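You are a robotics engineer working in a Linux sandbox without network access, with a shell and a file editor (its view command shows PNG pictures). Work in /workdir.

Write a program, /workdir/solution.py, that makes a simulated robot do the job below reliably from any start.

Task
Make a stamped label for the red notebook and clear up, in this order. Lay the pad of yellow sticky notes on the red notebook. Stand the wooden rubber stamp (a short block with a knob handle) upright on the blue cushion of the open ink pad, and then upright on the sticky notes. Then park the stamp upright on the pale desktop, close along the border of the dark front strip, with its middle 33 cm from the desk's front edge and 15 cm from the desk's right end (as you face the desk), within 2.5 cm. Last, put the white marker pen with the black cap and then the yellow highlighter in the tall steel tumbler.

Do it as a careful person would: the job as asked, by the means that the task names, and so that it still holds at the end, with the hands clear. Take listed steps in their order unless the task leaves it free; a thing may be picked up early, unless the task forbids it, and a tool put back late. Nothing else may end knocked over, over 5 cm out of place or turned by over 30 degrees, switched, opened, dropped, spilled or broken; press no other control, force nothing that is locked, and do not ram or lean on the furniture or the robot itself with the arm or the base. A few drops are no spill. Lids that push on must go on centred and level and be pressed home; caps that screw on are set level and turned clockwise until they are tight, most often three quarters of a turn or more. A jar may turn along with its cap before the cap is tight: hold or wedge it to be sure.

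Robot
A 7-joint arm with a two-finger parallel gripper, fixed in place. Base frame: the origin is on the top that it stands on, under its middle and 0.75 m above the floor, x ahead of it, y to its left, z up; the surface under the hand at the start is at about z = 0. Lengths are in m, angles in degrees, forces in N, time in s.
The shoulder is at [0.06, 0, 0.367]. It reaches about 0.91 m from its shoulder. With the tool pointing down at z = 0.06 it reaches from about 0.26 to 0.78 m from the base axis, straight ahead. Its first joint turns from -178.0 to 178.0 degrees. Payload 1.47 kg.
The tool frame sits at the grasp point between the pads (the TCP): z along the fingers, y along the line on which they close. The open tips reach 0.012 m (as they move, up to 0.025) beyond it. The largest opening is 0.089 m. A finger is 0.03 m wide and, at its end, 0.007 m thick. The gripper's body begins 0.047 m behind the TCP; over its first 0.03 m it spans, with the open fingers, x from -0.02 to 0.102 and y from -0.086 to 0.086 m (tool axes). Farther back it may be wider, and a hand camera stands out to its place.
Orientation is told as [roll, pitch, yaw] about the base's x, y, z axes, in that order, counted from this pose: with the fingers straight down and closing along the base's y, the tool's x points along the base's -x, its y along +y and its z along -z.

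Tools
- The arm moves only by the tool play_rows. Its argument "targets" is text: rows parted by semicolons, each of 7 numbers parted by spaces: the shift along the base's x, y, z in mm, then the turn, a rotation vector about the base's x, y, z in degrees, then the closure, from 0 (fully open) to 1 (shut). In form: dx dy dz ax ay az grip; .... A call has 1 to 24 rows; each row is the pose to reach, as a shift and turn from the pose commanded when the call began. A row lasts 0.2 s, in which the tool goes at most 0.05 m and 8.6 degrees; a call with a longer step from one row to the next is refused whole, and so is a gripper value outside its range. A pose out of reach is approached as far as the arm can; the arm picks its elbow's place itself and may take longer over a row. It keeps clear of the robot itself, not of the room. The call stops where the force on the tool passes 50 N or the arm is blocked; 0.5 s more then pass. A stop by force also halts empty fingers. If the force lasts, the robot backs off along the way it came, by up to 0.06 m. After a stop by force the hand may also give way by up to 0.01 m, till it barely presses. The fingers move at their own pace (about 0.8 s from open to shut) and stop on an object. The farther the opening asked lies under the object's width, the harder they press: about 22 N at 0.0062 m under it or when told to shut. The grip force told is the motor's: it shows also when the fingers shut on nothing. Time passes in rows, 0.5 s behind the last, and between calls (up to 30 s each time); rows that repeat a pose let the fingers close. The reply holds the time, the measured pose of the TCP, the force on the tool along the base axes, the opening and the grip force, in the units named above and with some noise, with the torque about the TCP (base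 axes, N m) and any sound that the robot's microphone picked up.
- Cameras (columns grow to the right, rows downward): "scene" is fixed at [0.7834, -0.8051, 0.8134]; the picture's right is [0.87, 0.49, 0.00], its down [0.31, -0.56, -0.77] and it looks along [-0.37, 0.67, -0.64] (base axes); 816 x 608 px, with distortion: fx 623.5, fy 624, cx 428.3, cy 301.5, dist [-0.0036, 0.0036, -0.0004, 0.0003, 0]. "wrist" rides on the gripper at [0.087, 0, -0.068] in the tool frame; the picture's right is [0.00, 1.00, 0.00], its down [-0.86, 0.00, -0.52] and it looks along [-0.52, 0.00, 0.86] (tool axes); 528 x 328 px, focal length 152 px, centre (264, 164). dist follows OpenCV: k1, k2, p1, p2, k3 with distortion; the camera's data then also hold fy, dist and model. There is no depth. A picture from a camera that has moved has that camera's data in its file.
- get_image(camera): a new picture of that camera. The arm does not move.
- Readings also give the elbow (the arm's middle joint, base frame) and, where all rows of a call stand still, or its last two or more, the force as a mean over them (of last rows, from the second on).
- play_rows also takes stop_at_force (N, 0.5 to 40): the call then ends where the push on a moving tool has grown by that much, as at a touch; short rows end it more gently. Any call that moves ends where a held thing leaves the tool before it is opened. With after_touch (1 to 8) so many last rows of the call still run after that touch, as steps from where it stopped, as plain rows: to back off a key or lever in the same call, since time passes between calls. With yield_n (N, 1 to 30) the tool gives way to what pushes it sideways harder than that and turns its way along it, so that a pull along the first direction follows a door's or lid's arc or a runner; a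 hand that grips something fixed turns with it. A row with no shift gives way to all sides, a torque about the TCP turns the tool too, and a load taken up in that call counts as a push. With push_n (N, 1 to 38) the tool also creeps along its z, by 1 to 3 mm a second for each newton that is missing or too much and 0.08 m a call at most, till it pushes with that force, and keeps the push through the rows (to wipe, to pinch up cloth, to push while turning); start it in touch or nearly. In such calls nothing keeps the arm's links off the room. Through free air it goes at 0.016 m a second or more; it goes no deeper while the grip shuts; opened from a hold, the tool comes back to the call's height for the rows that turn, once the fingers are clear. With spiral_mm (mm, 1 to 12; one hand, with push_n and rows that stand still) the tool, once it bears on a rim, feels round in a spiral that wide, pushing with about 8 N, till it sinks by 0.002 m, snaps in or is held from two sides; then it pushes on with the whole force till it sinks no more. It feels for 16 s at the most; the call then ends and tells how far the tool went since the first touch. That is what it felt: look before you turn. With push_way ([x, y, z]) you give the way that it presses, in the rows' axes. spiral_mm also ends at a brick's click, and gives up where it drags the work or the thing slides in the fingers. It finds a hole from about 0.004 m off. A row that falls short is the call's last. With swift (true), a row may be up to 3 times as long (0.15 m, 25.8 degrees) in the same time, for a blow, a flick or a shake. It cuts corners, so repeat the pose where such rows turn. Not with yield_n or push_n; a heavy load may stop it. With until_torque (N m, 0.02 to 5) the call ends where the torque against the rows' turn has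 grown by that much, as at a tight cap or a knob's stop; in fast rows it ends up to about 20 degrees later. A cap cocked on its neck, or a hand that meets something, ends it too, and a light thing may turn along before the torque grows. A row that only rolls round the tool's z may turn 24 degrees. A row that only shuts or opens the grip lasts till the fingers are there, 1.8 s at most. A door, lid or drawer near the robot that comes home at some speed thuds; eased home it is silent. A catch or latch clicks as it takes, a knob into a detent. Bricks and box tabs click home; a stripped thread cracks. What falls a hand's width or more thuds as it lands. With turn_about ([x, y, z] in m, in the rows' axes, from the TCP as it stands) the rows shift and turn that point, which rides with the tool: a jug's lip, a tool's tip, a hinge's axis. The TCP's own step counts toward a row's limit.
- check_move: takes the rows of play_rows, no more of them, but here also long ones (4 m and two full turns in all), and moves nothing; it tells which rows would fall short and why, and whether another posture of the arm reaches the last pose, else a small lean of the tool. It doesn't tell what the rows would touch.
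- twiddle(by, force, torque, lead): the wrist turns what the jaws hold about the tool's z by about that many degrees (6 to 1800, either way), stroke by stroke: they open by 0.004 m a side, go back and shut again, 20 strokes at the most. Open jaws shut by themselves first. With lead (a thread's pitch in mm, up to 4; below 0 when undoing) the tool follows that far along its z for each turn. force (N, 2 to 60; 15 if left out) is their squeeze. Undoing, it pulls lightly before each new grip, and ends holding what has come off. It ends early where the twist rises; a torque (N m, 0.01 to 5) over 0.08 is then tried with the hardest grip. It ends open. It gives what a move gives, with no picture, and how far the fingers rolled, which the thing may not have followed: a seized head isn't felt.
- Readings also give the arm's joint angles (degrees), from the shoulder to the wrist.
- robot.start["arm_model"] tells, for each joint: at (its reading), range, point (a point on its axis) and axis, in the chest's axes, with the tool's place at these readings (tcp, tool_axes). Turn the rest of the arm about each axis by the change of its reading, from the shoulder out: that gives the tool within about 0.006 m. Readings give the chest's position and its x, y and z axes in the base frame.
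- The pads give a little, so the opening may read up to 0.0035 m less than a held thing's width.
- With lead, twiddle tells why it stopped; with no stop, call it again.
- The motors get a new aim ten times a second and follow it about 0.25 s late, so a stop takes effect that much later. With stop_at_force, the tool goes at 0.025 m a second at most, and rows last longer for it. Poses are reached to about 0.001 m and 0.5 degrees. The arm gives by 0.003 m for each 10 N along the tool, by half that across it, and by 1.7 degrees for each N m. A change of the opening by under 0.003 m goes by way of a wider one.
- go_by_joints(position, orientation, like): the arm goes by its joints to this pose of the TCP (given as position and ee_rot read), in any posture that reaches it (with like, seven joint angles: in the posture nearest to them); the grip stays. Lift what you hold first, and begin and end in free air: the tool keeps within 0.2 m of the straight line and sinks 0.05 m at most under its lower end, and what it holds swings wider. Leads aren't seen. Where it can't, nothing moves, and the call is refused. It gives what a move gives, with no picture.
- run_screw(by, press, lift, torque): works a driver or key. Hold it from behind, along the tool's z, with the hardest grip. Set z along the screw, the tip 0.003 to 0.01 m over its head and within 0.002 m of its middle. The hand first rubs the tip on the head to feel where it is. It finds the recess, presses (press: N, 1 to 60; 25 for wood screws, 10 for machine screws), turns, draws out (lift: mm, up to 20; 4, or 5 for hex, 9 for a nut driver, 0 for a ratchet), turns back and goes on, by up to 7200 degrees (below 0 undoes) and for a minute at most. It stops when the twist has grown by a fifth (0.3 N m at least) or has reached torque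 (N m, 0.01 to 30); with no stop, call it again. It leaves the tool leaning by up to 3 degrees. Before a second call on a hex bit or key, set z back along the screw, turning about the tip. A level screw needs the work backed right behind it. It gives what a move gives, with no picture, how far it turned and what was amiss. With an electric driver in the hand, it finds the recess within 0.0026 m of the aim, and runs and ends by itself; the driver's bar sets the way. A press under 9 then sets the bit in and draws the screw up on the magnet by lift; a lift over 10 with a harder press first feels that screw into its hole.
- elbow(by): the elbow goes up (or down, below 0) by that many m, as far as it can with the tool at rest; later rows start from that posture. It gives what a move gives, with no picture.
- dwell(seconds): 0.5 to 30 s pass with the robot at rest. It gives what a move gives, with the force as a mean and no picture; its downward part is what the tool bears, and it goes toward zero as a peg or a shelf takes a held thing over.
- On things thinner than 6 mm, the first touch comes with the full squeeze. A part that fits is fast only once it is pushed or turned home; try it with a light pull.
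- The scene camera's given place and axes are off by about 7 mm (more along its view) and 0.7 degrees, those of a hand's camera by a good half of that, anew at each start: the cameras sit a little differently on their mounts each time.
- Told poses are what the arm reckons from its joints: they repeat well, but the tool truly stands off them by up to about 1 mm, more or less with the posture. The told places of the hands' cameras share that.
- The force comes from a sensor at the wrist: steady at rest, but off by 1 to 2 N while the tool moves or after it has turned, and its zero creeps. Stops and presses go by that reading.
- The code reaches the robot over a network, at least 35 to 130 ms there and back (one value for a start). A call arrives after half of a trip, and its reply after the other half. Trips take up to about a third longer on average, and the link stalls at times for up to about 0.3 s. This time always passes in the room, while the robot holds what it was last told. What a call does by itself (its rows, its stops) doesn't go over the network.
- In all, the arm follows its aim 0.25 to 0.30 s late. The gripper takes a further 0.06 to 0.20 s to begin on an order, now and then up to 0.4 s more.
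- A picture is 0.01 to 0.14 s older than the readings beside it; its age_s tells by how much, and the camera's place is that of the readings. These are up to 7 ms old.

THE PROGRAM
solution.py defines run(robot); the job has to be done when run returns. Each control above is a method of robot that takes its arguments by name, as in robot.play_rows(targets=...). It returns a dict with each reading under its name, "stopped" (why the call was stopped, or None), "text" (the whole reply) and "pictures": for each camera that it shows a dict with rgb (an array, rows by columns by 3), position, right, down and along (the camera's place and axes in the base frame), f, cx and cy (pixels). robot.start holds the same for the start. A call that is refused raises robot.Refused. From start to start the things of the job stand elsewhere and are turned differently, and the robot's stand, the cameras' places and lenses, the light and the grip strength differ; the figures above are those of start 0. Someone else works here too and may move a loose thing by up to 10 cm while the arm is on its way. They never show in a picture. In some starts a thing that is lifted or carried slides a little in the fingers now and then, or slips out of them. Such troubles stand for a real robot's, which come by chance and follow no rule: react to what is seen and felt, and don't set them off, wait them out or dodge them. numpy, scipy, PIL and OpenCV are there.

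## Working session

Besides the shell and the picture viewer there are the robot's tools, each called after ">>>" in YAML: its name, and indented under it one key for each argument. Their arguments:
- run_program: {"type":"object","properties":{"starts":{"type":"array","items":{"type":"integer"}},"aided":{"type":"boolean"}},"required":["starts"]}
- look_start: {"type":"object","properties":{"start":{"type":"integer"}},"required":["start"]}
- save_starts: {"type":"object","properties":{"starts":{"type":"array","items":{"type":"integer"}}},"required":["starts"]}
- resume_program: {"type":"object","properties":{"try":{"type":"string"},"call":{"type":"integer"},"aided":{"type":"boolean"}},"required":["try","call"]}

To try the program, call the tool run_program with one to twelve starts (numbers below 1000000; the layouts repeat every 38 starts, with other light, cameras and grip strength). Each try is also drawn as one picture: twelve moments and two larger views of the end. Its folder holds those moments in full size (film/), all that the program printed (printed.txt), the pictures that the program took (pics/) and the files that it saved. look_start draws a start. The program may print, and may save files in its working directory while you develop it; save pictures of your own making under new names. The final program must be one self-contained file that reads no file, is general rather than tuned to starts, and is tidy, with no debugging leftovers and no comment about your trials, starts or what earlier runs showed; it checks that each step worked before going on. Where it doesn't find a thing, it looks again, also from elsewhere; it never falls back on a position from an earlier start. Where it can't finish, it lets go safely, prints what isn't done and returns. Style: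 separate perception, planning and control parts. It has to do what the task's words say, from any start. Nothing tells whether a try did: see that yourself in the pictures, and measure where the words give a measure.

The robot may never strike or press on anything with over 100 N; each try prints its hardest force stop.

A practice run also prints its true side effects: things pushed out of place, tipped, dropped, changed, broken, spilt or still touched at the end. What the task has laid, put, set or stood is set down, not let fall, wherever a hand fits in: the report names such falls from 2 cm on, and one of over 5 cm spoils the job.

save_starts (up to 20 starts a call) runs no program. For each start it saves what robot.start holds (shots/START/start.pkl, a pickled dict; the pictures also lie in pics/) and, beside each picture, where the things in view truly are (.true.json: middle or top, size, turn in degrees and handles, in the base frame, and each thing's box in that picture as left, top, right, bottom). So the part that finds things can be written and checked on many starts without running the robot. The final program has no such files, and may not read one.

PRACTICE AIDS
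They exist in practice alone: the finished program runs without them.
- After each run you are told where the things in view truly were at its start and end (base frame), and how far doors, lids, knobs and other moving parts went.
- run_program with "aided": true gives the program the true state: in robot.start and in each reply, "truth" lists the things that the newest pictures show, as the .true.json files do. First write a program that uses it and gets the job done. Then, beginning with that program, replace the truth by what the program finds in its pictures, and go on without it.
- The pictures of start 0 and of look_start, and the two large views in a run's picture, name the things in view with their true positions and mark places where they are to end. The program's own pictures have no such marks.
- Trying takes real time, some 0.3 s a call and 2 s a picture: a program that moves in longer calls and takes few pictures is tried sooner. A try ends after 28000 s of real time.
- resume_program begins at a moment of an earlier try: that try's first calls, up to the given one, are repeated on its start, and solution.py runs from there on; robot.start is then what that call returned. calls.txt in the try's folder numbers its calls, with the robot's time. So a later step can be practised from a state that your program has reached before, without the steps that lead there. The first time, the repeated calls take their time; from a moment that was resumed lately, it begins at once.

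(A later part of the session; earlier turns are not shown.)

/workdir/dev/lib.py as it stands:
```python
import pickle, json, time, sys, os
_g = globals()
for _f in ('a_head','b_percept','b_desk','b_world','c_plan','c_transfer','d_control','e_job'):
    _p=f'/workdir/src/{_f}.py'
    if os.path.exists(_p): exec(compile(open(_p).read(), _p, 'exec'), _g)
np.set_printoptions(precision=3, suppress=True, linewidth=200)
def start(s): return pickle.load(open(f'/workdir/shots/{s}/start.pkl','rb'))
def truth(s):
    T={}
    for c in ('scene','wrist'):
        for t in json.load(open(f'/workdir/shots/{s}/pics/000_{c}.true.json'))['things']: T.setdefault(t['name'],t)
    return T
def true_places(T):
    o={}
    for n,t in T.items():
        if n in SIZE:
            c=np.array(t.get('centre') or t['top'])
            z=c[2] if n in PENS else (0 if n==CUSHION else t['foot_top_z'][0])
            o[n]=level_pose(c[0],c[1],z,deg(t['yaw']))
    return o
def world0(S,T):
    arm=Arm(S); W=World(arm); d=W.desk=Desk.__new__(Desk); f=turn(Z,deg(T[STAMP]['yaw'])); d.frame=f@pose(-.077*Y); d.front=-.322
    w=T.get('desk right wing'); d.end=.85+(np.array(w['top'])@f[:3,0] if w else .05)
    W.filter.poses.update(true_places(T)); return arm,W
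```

View /tmp/ver.jpg

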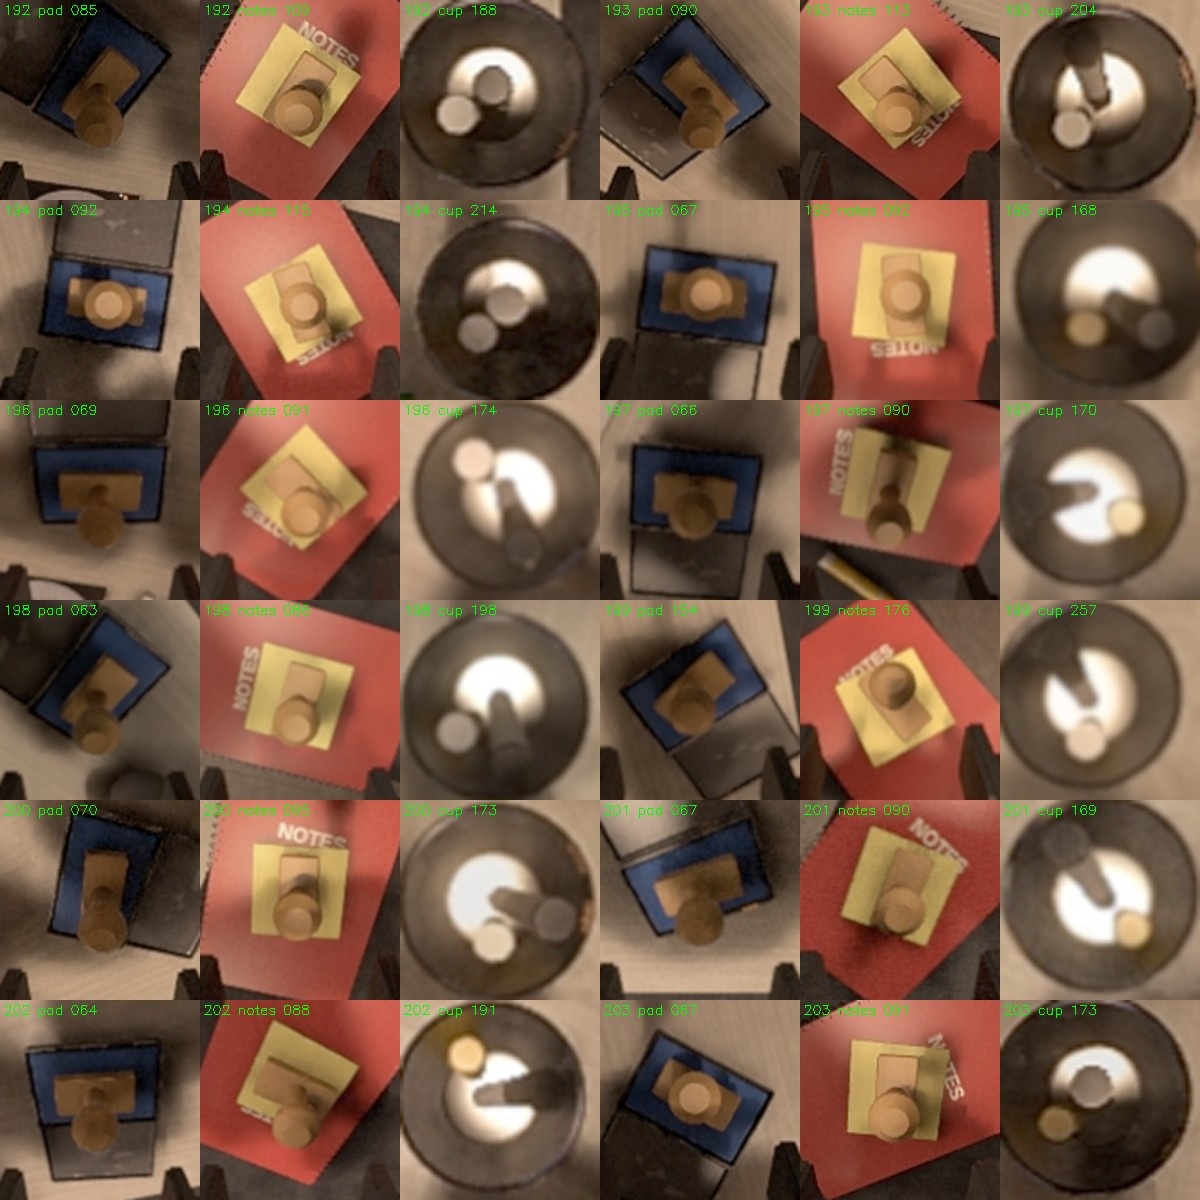

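```bash
cd /workdir; ls runs/040_start194/pics | grep png | sed -n '38,75p' | tr '\n' ' '; cat src/c_transfer.py
```

```text
111_wrist.png 115_wrist.png 118_wrist.png 122_wrist.png 127_wrist.png 129_scene.png 131_wrist.png 132_wrist.png 133_scene.png 136_wrist.png 140_wrist.png 143_wrist.png 146_wrist.png 147_scene.png 153_wrist.png 158_wrist.png 160_wrist.png 163_wrist.png 166_wrist.png 169_wrist.png 173_wrist.png 174_scene.png 178_wrist.png 185_wrist.png 187_wrist.png 190_wrist.png 192_wrist.png 196_wrist.png 199_wrist.png 202_wrist.png 203_scene.png 207_wrist.png 214_wrist.png 216_wrist.png 218_wrist.png 

GROUND_GAP = 0.0013


def pinch(spot, azimuth, tilt, flip, width, depth):
    """Tool pose whose fingers, tilted along a low thing, reach a depth below a spot on it."""
    corner = np.clip(tilt / deg(25), -1, 1) * FINGER_HALF_WIDTH
    ahead = fingertip(width) * np.sin(tilt) - corner * np.cos(tilt)
    drop = fingertip(width) * np.cos(tilt) + FINGER_HALF_WIDTH * abs(np.sin(tilt))
    return tool_pose(spot - ahead * heading(azimuth) + (drop - depth) * Z, azimuth, tilt, flip)


def lying_frame(origin, axis):
    """Frame whose x runs along an axis and whose y is level."""
    across = unit(np.cross(Z, axis))
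    return pose(origin, np.column_stack([axis, across, np.cross(axis, across)]))


def notes_grips(place):
    for azimuth, tilt, back in itertools.product(
            deg([0, 90, 180, 270]), deg([-12, 0, 12, 24, 34, 42, 50, 56]), (0, 0.014, 0.026)):
        tool = pinch(-back * heading(azimuth), azimuth, tilt, 0, HELD_WIDTH[NOTES], -GROUND_GAP)
        yield place @ tool, 0.6 * abs(tilt) + 25 * back + 2000 * back ** 2


def standing_grips(place):
    knob = apply(place, KNOB_HEIGHT * Z[None])[0]
    for azimuth, tilt, deep in itertools.product(deg(np.arange(0, 360, 15)), deg([0, 15, 30, 45, 58]), (0.006, 0.016)):
        yield tool_pose(knob, azimuth, tilt) @ pose(-deep * Z), 0.5 * tilt + 100 * (deep - 0.006)


def clear_of(spheres, openings, found):
    """Those of some grips whose hand keeps off some spheres as it closes."""
    hand = np.vstack([hand_spheres(opening) for opening in openings])
    return [(tool, cost) for tool, cost in found if mutual_gap(carried(tool, hand), spheres) > -0.002]


def knob_grips(place, opening):
    """Grips on a fallen stamp's knob."""
    knob, width = apply(place, KNOB_HEIGHT * Z[None])[0], HELD_WIDTH[STAMP]
    found = [(pinch(knob, bearing(-place[:3, 2]) + skew, tilt, flip, width, depth),
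              abs(tilt - deg(45)) + 2 * abs(skew) + 300 * (0.012 - depth))
             for skew, tilt, flip, depth in itertools.product(
                 deg([0, -20, 20]), deg([-20, 0, 20, 32, 45, 58]), (0, np.pi), (0.012, 0.008))]
    return clear_of(carried(place, thing_spheres(STAMP)[:-2]), (opening, width), found)


def block_grips(place, axis, opening):
    """Grips on a fallen stamp's block, across one of its axes."""
    half, found = np.divide(BLOCK, 2), []
    top = apply(place, half[2] * Z[None])[0] + np.abs(place[2, :3]) @ half * Z
    for side, skew, tilt, back, depth in itertools.product(
            deg([90, -90]), deg([0, -18, 18]), deg([0, 20, 35, 48, 58]), (0, 0.75), (0.022, 0.012)):
        way = heading(bearing(place[:3, axis]) + side)
        spot = top - back * (np.abs(way @ place[:3, :3]) @ half) * way
        found.append((pinch(spot, bearing(way) + skew, tilt, 0, BLOCK[axis], depth),
                      tilt + 5 * abs(skew) + back + 100 * (0.022 - depth)))
    return clear_of(carried(place, thing_spheres(STAMP)[-2:]), (opening, BLOCK[axis]), found)


def pen_grips(name, place, opening, skews):
    """Grips near the ends; a skewed one swings the pen round as the fingers close."""
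    length, width, _ = SIZE[name]
    for end, inset, tilt, flip, lean, skew in itertools.product(
            (1, -1), (0.012, 0.017, 0.04), deg([-20, 0, 15, 30, 38, 45, 55, 63]), (0, np.pi), deg([0, -12, 12]), skews):
        along = end * place[:3, 0]
        depth = width / 2 - GROUND_GAP - (opening / 2 + 0.003) * abs(np.sin(lean))
        frame = lying_frame(place[:3, 3] + (length / 2 - inset) * along, -along) @ turn(Z, skew) @ turn(X, lean)
        yield (frame @ pinch(np.zeros(3), 0.0, tilt, flip, width, depth),
               10 * abs(lean) + abs(tilt - deg(30)) + 0.4 * flip + 2 * (inset < 0.015) + 5 * abs(skew))


def grips(name, place):
    """Ways of taking a thing, the plainest first: the fingers' opening before and after, tool poses and costs."""
    opening, width = OPEN_WIDTH[name], HELD_WIDTH[name]
    if name in PENS:
        ways = [(opening, width, list(pen_grips(name, place, opening, deg(skews))))
                for opening, skews in ((opening, [0]), (0.042, [-14, 14]), (0.05, [-28, 28]), (0.06, [-40, 40]))]
    elif name == NOTES:
        ways = [(opening, width, list(notes_grips(place)))]
    elif place[2, 2] > np.cos(deg(40)):
        ways = [(opening, width, list(standing_grips(place)))]
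    else:
        ways = [(0.052, width, knob_grips(place, 0.052))]
        ways += [(BLOCK[axis] + 0.028, BLOCK[axis], block_grips(place, axis, BLOCK[axis] + 0.028))
                 for axis in (1, 0, 2) if abs(place[2, axis]) < 0.4]
    return [(opening, width, *map(np.array, zip(*found))) for opening, width, found in ways if found]


def pressing_spots(name, place, out):
    """Points on a thing's top at which a fingertip can drag it."""
    length, width, height = SIZE[name]
    if name == NOTES:
        return [place[:3, 3] + height * Z - back * heading(out) for back in (0.012, 0.024)]
    if name in PENS:
        return [place[:3, 3] + width / 2 * Z + part * length * place[:3, 0] for part in (-0.42, -0.25, 0.25, 0.42)]
    return [apply(place, BLOCK_HEIGHT / 2 * Z[None])[0] + width / 2 * Z] if abs(place[2, 1]) > 0.9 else []


@dataclass
class Spot:
    """Goal for a thing that is set down on another one (base) or on the desk (no base).

    It is aimed at the offset, or up to the slack beside it, and counts within the tolerance.
    Alignment is the cost of a turn away from the offset's, or from whole periods on.
    """
    base: str
    offset: np.ndarray
    slack: float
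    tolerance: float
    period: float = np.pi
    alignment: float = 0.05

    @property
    def support(self):
        return self.base

    def frame(self, places):
        return places[self.base] @ self.offset if self.base else self.offset

    def poses(self, places, load):
        """For each turn, the two poses that are least off the aim and least close to other things."""
        frame, turns, swings = self.frame(places), deg(np.arange(0, 360, 10)), deg(np.arange(-180, 180, 45))
        shifts = np.vstack([np.zeros(3), self.slack * heading(bearing(-frame[:3, 3]) + swings)])
        poses = np.array([pose(frame[:3, 3]) @ turn(Z, angle) @ pose(axes=frame[:3, :3]) for angle in turns])
        poses = np.array([shifted(poses, shift) for shift in shifts])
        others = [prism for name, place in places.items() if name not in (load.name, self.base)
                  for prism in thing_prisms(name, place)]
        costs = (np.append(0, 1 + 0.1 * np.abs(swings))[:, None]
                 + self.alignment * np.minimum((wrap(turns, self.period) / deg(20)) ** 2, 3)
                 + 4 * shortfall(least_gap(carried(poses, thing_spheres(load.name)), STAND + others), 0.006))
        fingers = carried(np.linalg.inv(load.in_hand), finger_spheres(load.opening))
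        if self.base and (fingers[:, 2] - fingers[:, 3]).min() < -0.004:
            costs += np.inf
        best = np.argsort(costs, 0)[:2], np.arange(len(turns))
        return poses[best].reshape(-1, 4, 4), costs[best].ravel()

    def approaches(self, place):
        return [0.05 * Z, 0.025 * Z, 0.016 * Z]

    def holds(self, places, name):
        frame, place = self.frame(places), places[name]
        return np.linalg.norm((place - frame)[:2, 3]) < self.tolerance and place[2, 2] > np.cos(deg(12))


@dataclass
class Inside:
    """Goal for a pen: in the tumbler as deep as the fingers can follow, its ends off to one side."""
    length: float
    side: float
    lower_offset: float
    upper_offset: float

    base, support = TUMBLER, None
    RIM_GAP = 0.006

    def poses(self, places, load):
        hand, way, length = np.linalg.inv(load.in_hand), heading(self.side), self.length
        stand = (pose(places[TUMBLER][:3, 3] + self.lower_offset * way + TUMBLER_FLOOR * Z)
                 @ turn(np.cross(Z, way), (self.upper_offset - self.lower_offset) / length) @ pose(length / 2 * Z))
        upright = turn(Y, -np.copysign(np.pi / 2, hand[0, 3]))
        poses = np.array([stand @ turn(Z, angle) @ upright for angle in deg(np.arange(0, 360, 15))])
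        spheres = carried(poses @ hand, hand_spheres(load.loosened().opening))
        rises, wall = np.arange(0.03, 0.12, 0.003), thing_prisms(TUMBLER, places[TUMBLER])
        barred = np.array([least_gap(spheres + (0, 0, rise, 0), wall) < self.RIM_GAP for rise in rises])
        rise = np.where(barred, rises[:, None] + 0.003, rises[0]).max(0)
        return shifted(poses, rise[:, None] * Z), 20 * rise

    def depth(self, place):
        """How far the pen's lower end is below the rim."""
        return SIZE[TUMBLER][2] + self.length / 2 - place[2, 3]

    def approaches(self, place):
        return [(self.depth(place) + gap) * Z - self.lower_offset * heading(self.side) for gap in (0.03, 0.015)]

    def takes(self, places, place):
        """Whether a pen at a place hangs into the tumbler."""
        lower_end = place[:3, 3] - np.copysign(self.length / 2, place[2, 0]) * place[:3, 0] - places[TUMBLER][:3, 3]
        return np.hypot(*lower_end[:2]) < SIZE[TUMBLER][0] / 2 + 0.005 and lower_end[2] < SIZE[TUMBLER][2] - 0.03


@dataclass
class Beside:
    """Goal for a pen that serves as a rake: level, beside a far thing (base) and slanting round behind it."""
    base: str
    outward: float

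    support = None
    STROKE = 0.09

    def _sideways(self, along, angle):
        """A direction turned from the pen's by an angle, towards the side on which the thing stands."""
        return heading(bearing(along) + np.copysign(angle, wrap(bearing(along) - self.outward)))

    def stroke(self, tool, place):
        """The shift with which a pen at a place draws the thing nearer."""
        along = np.sign((place - tool)[:3, 3] @ place[:3, 0]) * place[:3, 0]
        return self.STROKE * self._sideways(along, deg(110))

    def poses(self, places, load):
        length, width, _ = SIZE[load.name]
        spheres, poses, costs = carried(places[self.base], thing_spheres(self.base)), [], []
        others = [prism for name, place in places.items() if name not in (load.name, self.base)
                  for prism in thing_prisms(name, place)]
        free_end = -np.sign(np.linalg.inv(load.in_hand)[0, 3])
        for slant in deg(np.outer((1, -1), np.arange(12, 50, 4))).ravel():
            along = heading(self.outward + slant)
            push = self._sideways(along, np.pi / 2)
            first = spheres[np.argmin(spheres[:, :3] @ push - spheres[:, 3])]
            middle = first[:3] - (first[3] + width / 2 + 0.004) * push - (length / 2 - 0.012) * along
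            poses.append(level_pose(*middle[:2], width / 2 + 0.003, bearing(free_end * along)))
            track = carried(np.array([pose(part * self.STROKE * push) for part in (0.5, 1)]), spheres)
            costs.append(-10 * abs(slant) if least_gap(track, STAND + others).min() > 0.005 else np.inf)
        return np.array(poses), np.array(costs)

    def approaches(self, place):
        return [0.04 * Z, 0.025 * Z]


class TransferPlanner(Planner):
    """Chooses how to take a thing so that it can be put where it belongs, and from where to look."""

    GRIP_BATCH = 30

    def _station(self, tool, joints, entries, entry_load, exits, exit_load, prisms):
        entry = self.way_out(joints, entries, entry_load, prisms)
        leave = entry and self.way_out(joints, exits, exit_load, prisms)
        return leave and Station(entry_load.opening, exit_load.opening, tool, joints,
                                 shifted(tool, entry[0]), entry[1], shifted(tool, leave[0]))

    def retreats(self, tool):
        back = -tool[:3, 2]
        return [0.07 * back, 0.07 * unit(back + Z), 0.06 * Z, 0.04 * back]

    def lifts(self, tool):
        away = heading(self.arm.outward(tool[:3, 3]))
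        back = unit(-tool[:3, 2] * (1, 1, 0))
        return [0.045 * Z, 0.025 * Z] + [0.02 * Z + reach * way for reach in (0.1, 0.05) for way in (back, away)]

    def _pick(self, load, opening, tool, joints):
        return self._station(tool, joints, self.retreats(tool), Load(opening), self.lifts(tool), load,
                             self.obstacles(load.name))

    def _rate_goal(self, load, goal, now):
        poses, costs = goal.poses(self.world.places(), load)
        tools = poses @ np.linalg.inv(load.in_hand)
        joints, effort = self.rate(tools, load.loosened(), self.obstacles(load.name, goal.support))
        way = np.nan_to_num(np.linalg.norm((joints - now) * self.JOINT_WEIGHTS, axis=-1))
        return tools, joints, costs + effort + 0.3 * way

    def _put(self, load, goal, tool, joints):
        return self._station(tool, joints, goal.approaches(tool @ load.in_hand), load, self.retreats(tool),
                             Load(load.loosened().opening), self.obstacles(load.name, goal.support))

    def puts(self, load, goal, now, steady=False):
        """Stations for putting a held thing at its goal, best first; steady favours the tool's present turn."""
        tools, joints, costs = self._rate_goal(load, goal, now)
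        if steady:
            costs += 10 * Rotation.from_matrix(tools[:, :3, :3] @ self.arm.tool(now)[:3, :3].T).magnitude()
        return filter(None, (self._put(load, goal, tools[k], joints[k]) for k in cheapest(costs, 12)))

    def transfers(self, name, goal):
        """Stations for taking a thing and for putting it at its goal, with their cost; best first."""
        for way in grips(name, self.world.places()[name]):
            yield from self._transfers(name, goal, *way)

    def _transfers(self, name, goal, opening, width, tools, costs):
        joints, effort = self.rate(tools, Load(opening), self.obstacles(name))
        costs = costs + effort
        waiting, options = list(cheapest(costs, len(costs))), []
        while waiting or options:
            batch, waiting = waiting[:self.GRIP_BATCH], waiting[self.GRIP_BATCH:]
            for k in batch:
                load = Load(width, name, gripped(name, self.world.places()[name], tools[k], width)[0])
                ends, end_joints, end_costs = self._rate_goal(load, goal, joints[k])
                options += [(costs[k] + end_costs[j], k, load, ends[j], end_joints[j]) for j in cheapest(end_costs, 2)]
            options.sort(key=lambda option: option[0])
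            while options and (not waiting or options[0][0] < costs[waiting[0]] + 3):
                total, k, load, end, end_joints = options.pop(0)
                pick = self._pick(load, opening, tools[k], joints[k])
                put = pick and self._put(load, goal, end, end_joints)
                if put:
                    yield pick, put, total

    def _awkwardness(self, name, places):
        """How hard a thing is to get at in some poses: far out, near other things, under the stand or at an edge."""
        spheres, prisms = carried(places, thing_spheres(name)), self.obstacles(name)
        reach = np.linalg.norm((places[..., :3, 3] - self.arm.shoulder)[..., :2], axis=-1)
        return (8 * np.clip(reach - 0.5, 0, None) + 2 * shortfall(least_gap(spheres, prisms), 0.06)
                + 3 * shortfall(least_gap(spheres, [replace(STAND[0], bottom=0)]), 0.12)
                + 3 * shortfall(self.world.desk.inset(spheres[..., :3]).min(-1), 0.08))

    def _turned_round(self, place, spots, costs):
        """The pose, on one of some spots, from which a fallen stamp is stood up most easily."""
        lying = resting_way(STAMP, place)
        level = turn(Z, -bearing(-lying[:3, 2])) @ pose((lying[2, 3] + 0.005) * Z, lying[:3, :3])
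        choices = list(itertools.product(cheapest(costs, 40), deg([0, -35, 35])))
        frames = np.array([level_pose(*spots[k], self.arm.outward(spots[k]) + swing) for k, swing in choices])
        grip = pinch(apply(level, KNOB_HEIGHT * Z[None])[0], 0.0, deg(58), 0, HELD_WIDTH[STAMP], 0.004)
        efforts = [self.rate(frames @ grip @ pose(-back * Z), Load(OPEN_WIDTH[STAMP]), self.obstacles(STAMP))[1]
                   for back in (0, 0.07)]
        totals = np.minimum(sum(efforts), 50) + [costs[k] + abs(swing) for k, swing in choices]
        return frames[totals.argmin()] @ level

    def asides(self, name, place):
        """Goals on a free part of the desk, for gripping a thing anew; a fallen stamp may be just turned round."""
        rest = resting_poses(name)[0][0]
        spots = np.vstack([self.arm.shoulder * (1, 1, 0) + reach * heading(deg(np.arange(0, 360, 5)))
                           for reach in np.arange(0.3, 0.6, 0.03)])
        turned = np.array([[pose(spot) @ turn(Z, angle) @ rest for spot in spots] for angle in (0, np.pi / 2)])
        ways = np.linalg.norm((spots - place[:3, 3])[:, :2], axis=1)
        costs = self._awkwardness(name, turned).sum(0) + ways + 3 * shortfall(ways, 0.1)
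        goals = [Spot(None, pose(spots[costs.argmin()]) @ rest, 0.02, 0.05, alignment=0)]
        if name == STAMP and place[2, 2] < 0.5:
            goals.append(Spot(None, self._turned_round(place, spots, costs), 0.02, 0.05, 2 * np.pi, 2.0))
        return goals

    def _drags_nothing_else(self, station):
        """Whether the fingertips would miss the things that must stay put, even if they slid down to the desktop."""
        fingers = finger_spheres(0.0)
        tips = carried(np.linspace(station.tool, station.exit, 5), fingers[fingers[:, 3] < 0.005])
        tips[..., 2] -= (tips[..., 2] - tips[..., 3]).min()
        return all(least_gap(tips, thing_prisms(name, place)).min() > 0.01
                   for name, place in self.world.places().items() if name not in HELD_WIDTH)

    def pulls(self, name):
        """Stations for drawing a lying thing into easier reach with the shut fingers on its top; best first."""
        place, prisms = self.world.places()[name], self.obstacles(name)
        out = self.arm.outward(place[:3, 3])
        shifts = 0.06 * heading(out + deg(np.arange(0, 360, 20)))
        tracks = np.array([[shifted(place, part * shift) for part in (0, 0.25, 0.5, 1)] for shift in shifts])
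        gaps, gains = least_gap(carried(tracks, thing_spheres(name)), prisms), self._awkwardness(name, tracks)
        free = gaps[:, 1:].min(1) > np.minimum(gaps[:, 0], 0.008)
        ways = cheapest(np.where(free & (gains[:, -1] < gains[:, 0] - 0.1), gains[:, -1], np.inf), 5)
        presses = [(pinch(spot, out + swing, tilt, 0, 0.0, 0.0), abs(tilt - deg(30)) + 0.3 * abs(swing))
                   for spot in pressing_spots(name, place, out) for swing in deg([0, -90, 90, 180])
                   for tilt in deg([0, 20, 30, 40, 50, 56, 62])]
        if not presses:
            return
        tools, costs = map(np.array, zip(*presses))
        shut = Load(0.0)
        joints, effort = self.rate(tools, shut, prisms)
        for way, k in itertools.product(ways, cheapest(costs + effort, 4)):
            station = self._station(tools[k], joints[k], self.retreats(tools[k]), shut, [shifts[way]], shut, prisms)
            if station and self._drags_nothing_else(station):
                yield station

    def rakes(self, name):
        """The pens with which a thing beyond easy reach can be drawn nearer, each with its goal."""
        places = self.world.places()
        goal = Beside(name, self.arm.outward(places[name][:3, 3]))
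        is_far = name not in PENS and np.linalg.norm((places[name][:3, 3] - self.arm.shoulder)[:2]) > 0.845
        return ((pen, goal) for pen in PENS[::-1] if is_far and pen in places and any(self.transfers(pen, goal)))

    def stroke(self, station, load, goal):
        """As much of a rake's stroke from a station as is free."""
        shift, prisms = goal.stroke(station.tool, station.tool @ load.in_hand), self.obstacles(load.name, goal.base)
        free = (part for part in (1, 0.7, 0.4) if self.line(station.joints, part * shift, load, prisms) is not None)
        return shift * next(free, 0)

    def _free_postures(self, tools, costs, load):
        prisms = self.obstacles()
        joints, effort = self.rate(np.array(tools), load, prisms)
        return [joints[k] for k in cheapest(costs + effort, 30)
                if (self.gaps(joints[k], load, prisms) >= self.TRAVEL_GAPS).all()]

    def lookouts(self, place, load, height):
        """Postures, best first, in which the wrist camera looks down at a place from a height."""
        out, tools, costs = self.arm.outward(place), [], []
        is_far = np.linalg.norm((place - self.arm.shoulder)[:2]) > 0.4
        for swing, tilt, back, rise in itertools.product(
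                deg([0, -45, 45, -90, 90, 180]), deg([25, 0, 45]), (0, 0.07, 0.14), (0, 0.06, 0.14)):
            tool = tool_pose((0, 0, 0), out + swing, tilt)
            eye = place + (height + rise) * Z - back * heading(out if is_far else out + np.pi)
            tools.append(shifted(tool, eye - tool[:3, :3] @ WRIST_CAMERA))
            costs.append(0.3 * abs(swing) + abs(tilt - deg(25)) + 10 * back + 8 * rise)
        return self._free_postures(tools, costs, load)

    def overview(self, azimuth, reach, height, tilt, roll, load):
        """Postures for looking over a part of the desk."""
        foot = self.arm.shoulder * (1, 1, 0) + reach * heading(azimuth)
        rises = np.array([0, 0.05, 0.1])
        tools = [tool_pose(foot + (height + rise) * Z, azimuth, tilt, roll) for rise in rises]
        return self._free_postures(tools, 20 * rises, load)
```

```bash
cd /workdir; python3 dev/sheet.py 040_start194 4 122w 127w 129s 131w 132w 133s 136w 143w 146w 147s 153w 158w; python3 - <<'EOF'
import cv2,numpy as np
im=cv2.imread('/tmp/ex.jpg'); im=np.clip(255*(im/255.)**.7,0,255).astype(np.uint8); cv2.imwrite('/tmp/ex.jpg',im,[1,88])
EOF
```

```text
(no output)
```

View /tmp/ex.jpg

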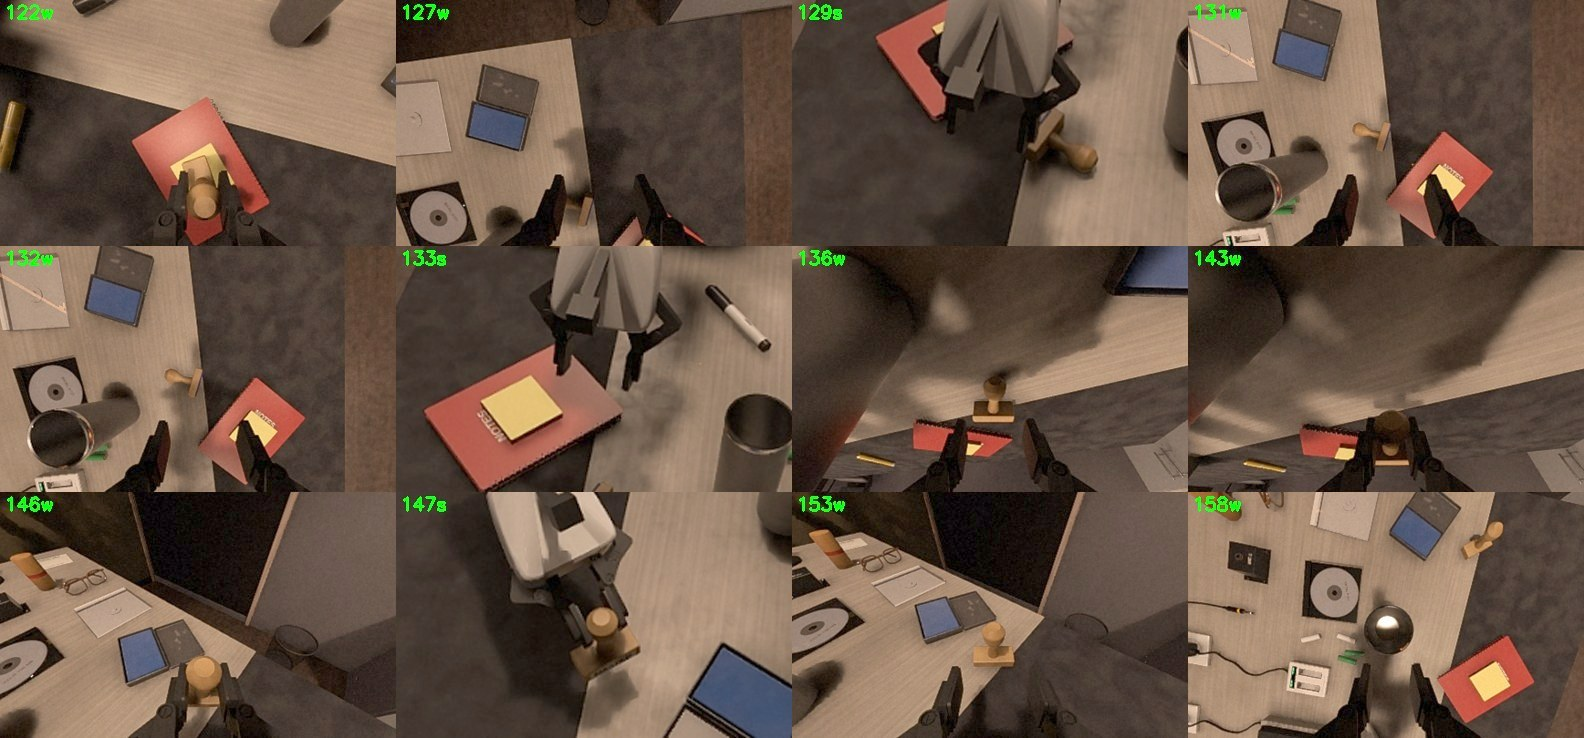

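```bash
cd /workdir; cp -r src old/src_v5; cp solution.py old/solution_24of24.py; cat dev/g6.py dev/st.py; head -12 dev/g5.py dev/g3.py dev/g2.py dev/e5.py | cut -c1-200; ls runs | sed 's/_.*//' | uniq -c | tail -16 | tr '\n' ';'
```

```text
from st import *
import sys
run=sys.argv[1]; ims=[]
for n in map(int,sys.argv[2:]):
    W,vs,so,T=state(run,n); W.false_places={k:[] for k in SIZE}; W.dropped=STAMP; W.observe(vs,so); v=vs[0]
    m=W._fit([v],STAMP,W.filter.poses[STAMP]); print(n,md(m),T[STAMP]['centre'],T[STAMP]['yaw'],T[STAMP]['tilt'])
    ims.append(crop(dict(rgb=v.rgb.astype(np.uint8),**{k:x for k,x in [s for s in __import__('st')._c[run][0][1] if s['index']==n-len(vs)+1][0]['pic'].items() if k!='rgb'}),T[STAMP]['centre'],.08,300))
    ims.append(draw(v,STAMP,m.place,m.sightings[0] if m.sightings else None,.08,300))
sheet('/tmp/ex.jpg',ims,4)
from ds import *
from t9 import draw
_c={}
def state(run,n):
    if run not in _c: _c.clear(); _c[run]=shots(run),pickle.load(open(f'/workdir/runs/{run}/states.pkl','rb'))
    (S,sh),st=_c[run]; d=pickle.loads(st[n]); W=World(Arm(S)); W.filter.__dict__.update(d['filter']); W.desk=Desk(None); W.desk.__dict__.update(d['desk'])
    W.pale,W.stowed,W.handled=d['pale'],d['stowed'],d['handled']
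    W.taking_tool,W.taken_from=d.get('tt'),d.get('tf')
    if W.held and W.taking_tool is None: W.taking_tool=[s for s in sh if s['grip']<10 and s['index']<n][-1]['tool']; W.taken_from=W.taking_tool@W.in_hand
    ss=[s for s in sh if n-d['n']<s['index']<=n]
    return W,[W.view(s['camera'],s['pic'],s['joints'],s['tool'],s['opening']) for s in ss],d['sought'],ss[-1]['truth']
def looks(run): return sorted(pickle.load(open(f'/workdir/runs/{run}/states.pkl','rb')))
def md(m): return 'q%.2f w%.2f m%.2f '%(m.quality,m.worth,m.merit)+' '.join('%s:%.2f/%.2f'%(s.view.source[0],s.quality,s.worth) for s in m.sightings)
def explain(run,n,name,rad=.1):
    W,vs,sought,T=state(run,n); place=W.filter.place(name,vs[0].tool); ims=[]
    us=[W._fit([v],name,place) for v in vs]; r=W._search(vs,name,place)
    print('usual',[md(m) for m in us]); print('rival',md(r),'appeal %.2f'%W._appeal(r),'gap %.3f %.2f'%pose_gap(r.place,place), T[name].get('centre'),r.place[:3,3])
    for v,m in zip(vs,us):
        ims.append(draw(v,name,m.place,m.sightings[0] if m.sightings else None,rad,400))
        sg=[s for s in r.sightings if s.view is v]; ims.append(draw(v,name,r.place,sg[0] if sg else None,rad,400))
    sheet('/tmp/ex.jpg',ims,4); return W,vs
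if __name__=='__main__': explain(sys.argv[1],int(sys.argv[2]),[n for n in SIZE if n.startswith(sys.argv[3])][0],*map(float,sys.argv[4:]))
==> dev/g5.py <==
from st import *
import glob
rows=[]
for d in sorted(glob.glob('/workdir/runs/03[012]*')+glob.glob('/workdir/runs/02[45678]*')):
    try: log=pickle.load(open(d+'/log.pkl','rb'))
    except Exception: continue
    arm=Arm(log[0][2]); last=None
    for k,(n,kw,r) in enumerate(log):
        if n=='go_by_joints' and log[k-1][0]=='go_by_joints':
            q0,q1=deg(last['joint angles']),deg(r['joint angles']); p=arm.tool(np.linspace(q0,q1,30))[:,:3,3]
            u=p[-1]-p[0]; s=np.clip((p-p[0])@u/max(u@u,1e-9),0,1); dev=np.linalg.norm(p-p[0]-s[:,None]*u,axis=1).max()
            rows.append((dev,min(p[0,2],p[-1,2])-p[:,2].min(),np.degrees(abs(q1-q0)).max(),r['time_s']-last['time_s'],np.linalg.norm(np.diff(p,axis=0),axis=1).sum(),int(d[-20:].split('/')[-1][:3]),int

==> dev/g3.py <==
from st import *
import glob
rows=[]
for d in sorted(glob.glob('/workdir/runs/03[12]*')+glob.glob('/workdir/runs/028*')):
    log=pickle.load(open(d+'/log.pkl','rb')); arm=Arm(log[0][2]); last=None
    for k,(n,kw,r) in enumerate(log):
        if n=='go_by_joints' and last is not None:
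            q0,q1=deg(last['joint angles']),deg(r['joint angles']); p=arm.tool(np.linspace(q0,q1,30))[:,:3,3]
            u=p[-1]-p[0]; s=np.clip((p-p[0])@u/max(u@u,1e-9),0,1); dev=np.linalg.norm(p-p[0]-s[:,None]*u,axis=1).max()
            rows.append((dev,min(p[0,2],p[-1,2])-p[:,2].min(),np.degrees(abs(q1-q0)).max(),r['time_s']-last['time_s'],log[k-1][0]=='go_by_joints',np.linalg.norm(np.diff(p,axis=0),axis=1).sum()))
        if 'joint angles' in r: last=r
R=np.array(rows); np.set_printoptions(suppress=True,precision=2,linewidth=150)

==> dev/g2.py <==
from st import *
run='032_start164'
log=pickle.load(open(f'/workdir/runs/{run}/log.pkl','rb')); arm=Arm(log[0][2])
np.set_printoptions(suppress=True,linewidth=200)
for a,b in ((166,168),(174,175)):
    q0,q1=deg(log[a][2]['joint angles']),deg(log[b][2]['joint angles'])
    print(b,log[b][1],log[b][2]['time_s']-log[a][2]['time_s'])
    for t in arm.tool(np.linspace(q0,q1,9)): print((t[:3,3]*1000).round(),(apply(t,WRIST_CAMERA[None])[0]*1000).round())
for k in range(168,182):
    print(k,[(t['name'][:6],t.get('centre'),t.get('tilt')) for t in log[k][2].get('truth',[]) if t['name'] in (TUMBLER,MARKER)])

==> dev/e5.py <==

class Desk0:
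    def __init__(s,yaw): s.f=turn(Z,yaw)
    def clutter(s): return [Prism(s.f@pose((0,.67,0)),(2,.5),0,0,.05)]
    def inset(s,p): return (p@s.f[:3,:3])[...,1]+.4
class World0:
    def __init__(s,spy): s.spy=spy; s.desk=Desk0(deg(spy.truth[STAMP]['yaw'])); s.gone=set()
    def places(s):
        o={}
        for n,t in s.spy.truth.items():
            if n in SIZE and n not in s.gone:
                c=np.array(t.get('centre') or t['top'])
     11 025;     12 026;      3 027;     12 028;     12 029;      2 030;      8 031;     10 032;      1 033;      1 034;      1 035;      1 036;      1 037;     12 038;     12 039;     12 040;
```

```bash
cd /workdir/dev; cat ds.py | head -40; cat spy.py | head -70
```

```text
from lib import *
import glob
def shots(run):
    """list of dict(camera, pic, joints, opening, tool, truth(dict), index)"""
    L=pickle.load(open(f'/workdir/runs/{run}/log.pkl','rb')); out=[]; T={}; last=None
    for i,(n,kw,r) in enumerate(L):
        if 'position' in r: last=r
        now={}
        for t in r.get('truth') or []:
            k=t['name']+(' body' if t['name']=='ink pad' and 'centre' in t else ''); now[k]=t
        T={**T,**now}
        for cam,p in (r.get('pictures') or {}).items():
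            R=Rotation.from_euler('xyz',last['ee_rot'],degrees=True).as_matrix()@np.diag([-1.,1,-1])
            out.append(dict(camera=cam,pic=p,joints=deg(last['joint angles']),opening=last['finger_gap'],grip=last['grasp_force'],tool=pose(last['position'],R),truth=T,now=now,index=i))
    return L[0][2],out
RUNS=sorted(os.path.basename(os.path.dirname(p)) for p in glob.glob('/workdir/runs/01[01]*/log.pkl')+glob.glob('/workdir/runs/009*/log.pkl'))
def proj(c,P):
    d=np.asarray(P,float)-c['position']; x=d@c['right']; y=d@c['down']; z=d@c['along']
    return np.stack([c['f']*x/z+c['cx'],c.get('fy',c['f'])*y/z+c['cy']],-1)
def sheet(path,ims,cols):
    h=max(i.shape[0] for i in ims); w=max(i.shape[1] for i in ims); rows=-(-len(ims)//cols); M=np.zeros((rows*h,cols*w,3),np.uint8)
    for k,m in enumerate(ims): M[k//cols*h:k//cols*h+m.shape[0],k%cols*w:k%cols*w+m.shape[1]]=m
    cv2.imwrite(path,M[...,::-1],[cv2.IMWRITE_JPEG_QUALITY,90])
def gam(m): return (255*(m/255.)**.7).astype(np.uint8)
def crop(p,centre,radius,size=160):
    c=proj(p,centre); d=(np.asarray(centre)-p['position'])@p['along']; r=radius*p['f']/d
    if d<=0: return np.zeros((size,size,3),np.uint8)
    k=size/2/r; A=np.array([[k,0,size/2-k*c[0]],[0,k,size/2-k*c[1]]])
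    return gam(cv2.warpAffine(p['rgb'],A,(size,size),flags=cv2.INTER_CUBIC))


import builtins, time as _time, pickle as _pickle, traceback as _tb
_trace=open('trace.txt','w')
def trace(*a): builtins.print(*a,file=_trace,flush=True)
def print(*a):
    trace(*a)
    if not str(a[0]).startswith("Trouble"): builtins.print(*a)
class Spy:
    """Development only: logs the calls."""
    def __init__(s, robot):
        s._r = robot; s.start = robot.start; s.Refused = robot.Refused; s.log = []; s.truth = {}; s.watch=None; s.last=robot.start; s.now={}
        s._truth(robot.start); s.log.append(('start', {}, robot.start)); s.n=0
    def _truth(s, r):
        for t in r.get('truth') or []:
            n=t['name']+(' body' if t['name']=='ink pad' and 'centre' in t else ''); o=s.truth.get(n)
            if o and n in SIZE and n!=s.watch:
                a,b=np.array(o.get('centre') or o['top']),np.array(t.get('centre') or t['top'])
                if np.abs(a-b).max()>.004: trace('   MOVED',n,a,o['yaw'],'->',b,t['yaw'])
            s.truth[n] = t
    def __getattr__(s, name):
        f = getattr(s._r, name)
        def call(**kw):
            try: r = f(**kw); s.n+=1
            except s.Refused as e:
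                trace('   REFUSED', name, str(e)[:40], np.round(kw.get('position',0),3).tolist()); raise
            s._truth(r); s.log.append((name, kw, r))
            if 'position' in r:
                s.last=r
                std={'stopped','text','time_s','position','ee_rot','force','wrist_torque','finger_gap','grasp_force','joint angles','elbow','chest position','chest axes','truth','pictures',"joints allow a turn about the tool's z of"}
                x = {k:v for k,v in r.items() if k not in std and k!='mean force' and not k.startswith('stopped')}
                dq = ' dq%.0f'%np.abs(np.array(kw['like'])-r['joint angles']).max() if 'like' in kw else ''
                trace('   #%d %s t%.1f p%s F%s g%.1f/%.0f q%s%s %s %s' % (s.n,name[:4], r['time_s'], np.round(np.array(r['position'])*1000).astype(int).tolist(), r['force'], r['finger_gap']*1000, r['grasp_force'], np.round(r['joint angles']).astype(int).tolist(), dq, (r['stopped'] or '')[:60], x or ''))
            return r
        return call
def _err(spy,W,n,tool):
    t=spy.truth.get(n)
    if n not in W.filter.poses: return 'NONE'
    p=W.filter.place(n,tool); c=apply(p,np.array([[0,0,0 if n in PENS else SIZE[n][2]*(1 if n==CUSHION else .5)]]))[0]
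    if not t: return '@%s y%.0f t%.0f'%(np.round(1000*c).astype(int).tolist(),np.degrees(yaw_of(p)),np.degrees(np.arcsin(abs(p[2,0])) if n in PENS else np.arccos(min(1,p[2,2]))))
    return 'e%s y%.0f/%.0f t%.0f/%s'%(np.round(1000*(c-(t.get('centre') or t['top']))).astype(int).tolist(),np.degrees(yaw_of(p)),t['yaw'],np.degrees(np.arcsin(abs(p[2,0])) if n in PENS else np.arccos(min(1,p[2,2]))),t.get('tilt'))
def _wrap(cls,name,after=None,before=None):
    f=getattr(cls,name)
    def g(self,*a,**k):
        if before: before(self,*a,**k)
        t=_time.process_time(); r=f(self,*a,**k)
        if after: after(self,r,_time.process_time()-t,*a,**k)
        return r
    setattr(cls,name,g)
_run=run
def run(robot):
    spy=Spy(robot); t0=_time.time()
    _wrap(World,'observe',lambda W,r,dt,views,sought=():trace('   #%d look %s %.1fs seen %s |'%(spy.n,''.join(v.source[0] for v in views),dt,''.join(sorted(n[:2] if n!=TUMBLER else 'tu' for n in r))),
        ' | '.join('%s%s %s'%(n[:6],'' if n in r else ' UNSEEN',_err(spy,W,n,views[0].tool)) for n in {*sought,W.held}-{None})))
    states={}
    def keep(W,views,sought=()):
        if len(views)<3: states[spy.n]=_pickle.dumps(dict(filter=W.filter.__dict__,desk=W.desk.__dict__,pale=W.pale,stowed=W.stowed,handled=W.handled,sought=sought,n=len(views),tt=W.taking_tool,tf=W.taken_from))
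    _wrap(World,'observe',before=keep)
    _wrap(World,'survey',lambda W,r,dt,views:trace('   survey %.0fs'%dt,' | '.join(n[:6]+' '+_err(spy,W,n,None) for n in W.ORDER)))
    _wrap(World,'_adopt',lambda W,r,dt,views,n,p:trace('      adopt',n,_err(spy,W,n,views[0].tool)) if len(views)<3 else None)
    _wrap(Desk,'measure',lambda d,r,dt,v:trace('   desk %.1f border %.3f front %.3f end %.3f'%(np.degrees(yaw_of(d.frame)),d.frame[:3,3]@d.frame[:3,1],d.front,d.end+d.frame[:3,3]@d.frame[:3,0])))
    def step(J,action,name,goal): spy.watch=name; trace('STEP',name,goal.base,'%.0f'%(_time.time()-t0))
    _wrap(Job,'attempt',before=step)
    for m in ('find','approach','grasp','lift','bring','put_back','pull','rake','let_go','withdraw'):
        _wrap(Worker,m,before=lambda J,*a,m=m:trace(' '+m,a[0] if a and isinstance(a[0],str) else ''))
    global inside_change
    cs=inside_change
    def inside_change(a,b): r=cs(a,b); trace('   changed %.4f'%r); return r
    try: _run(spy)
    except Exception: print(_tb.format_exc()[-900:])
```

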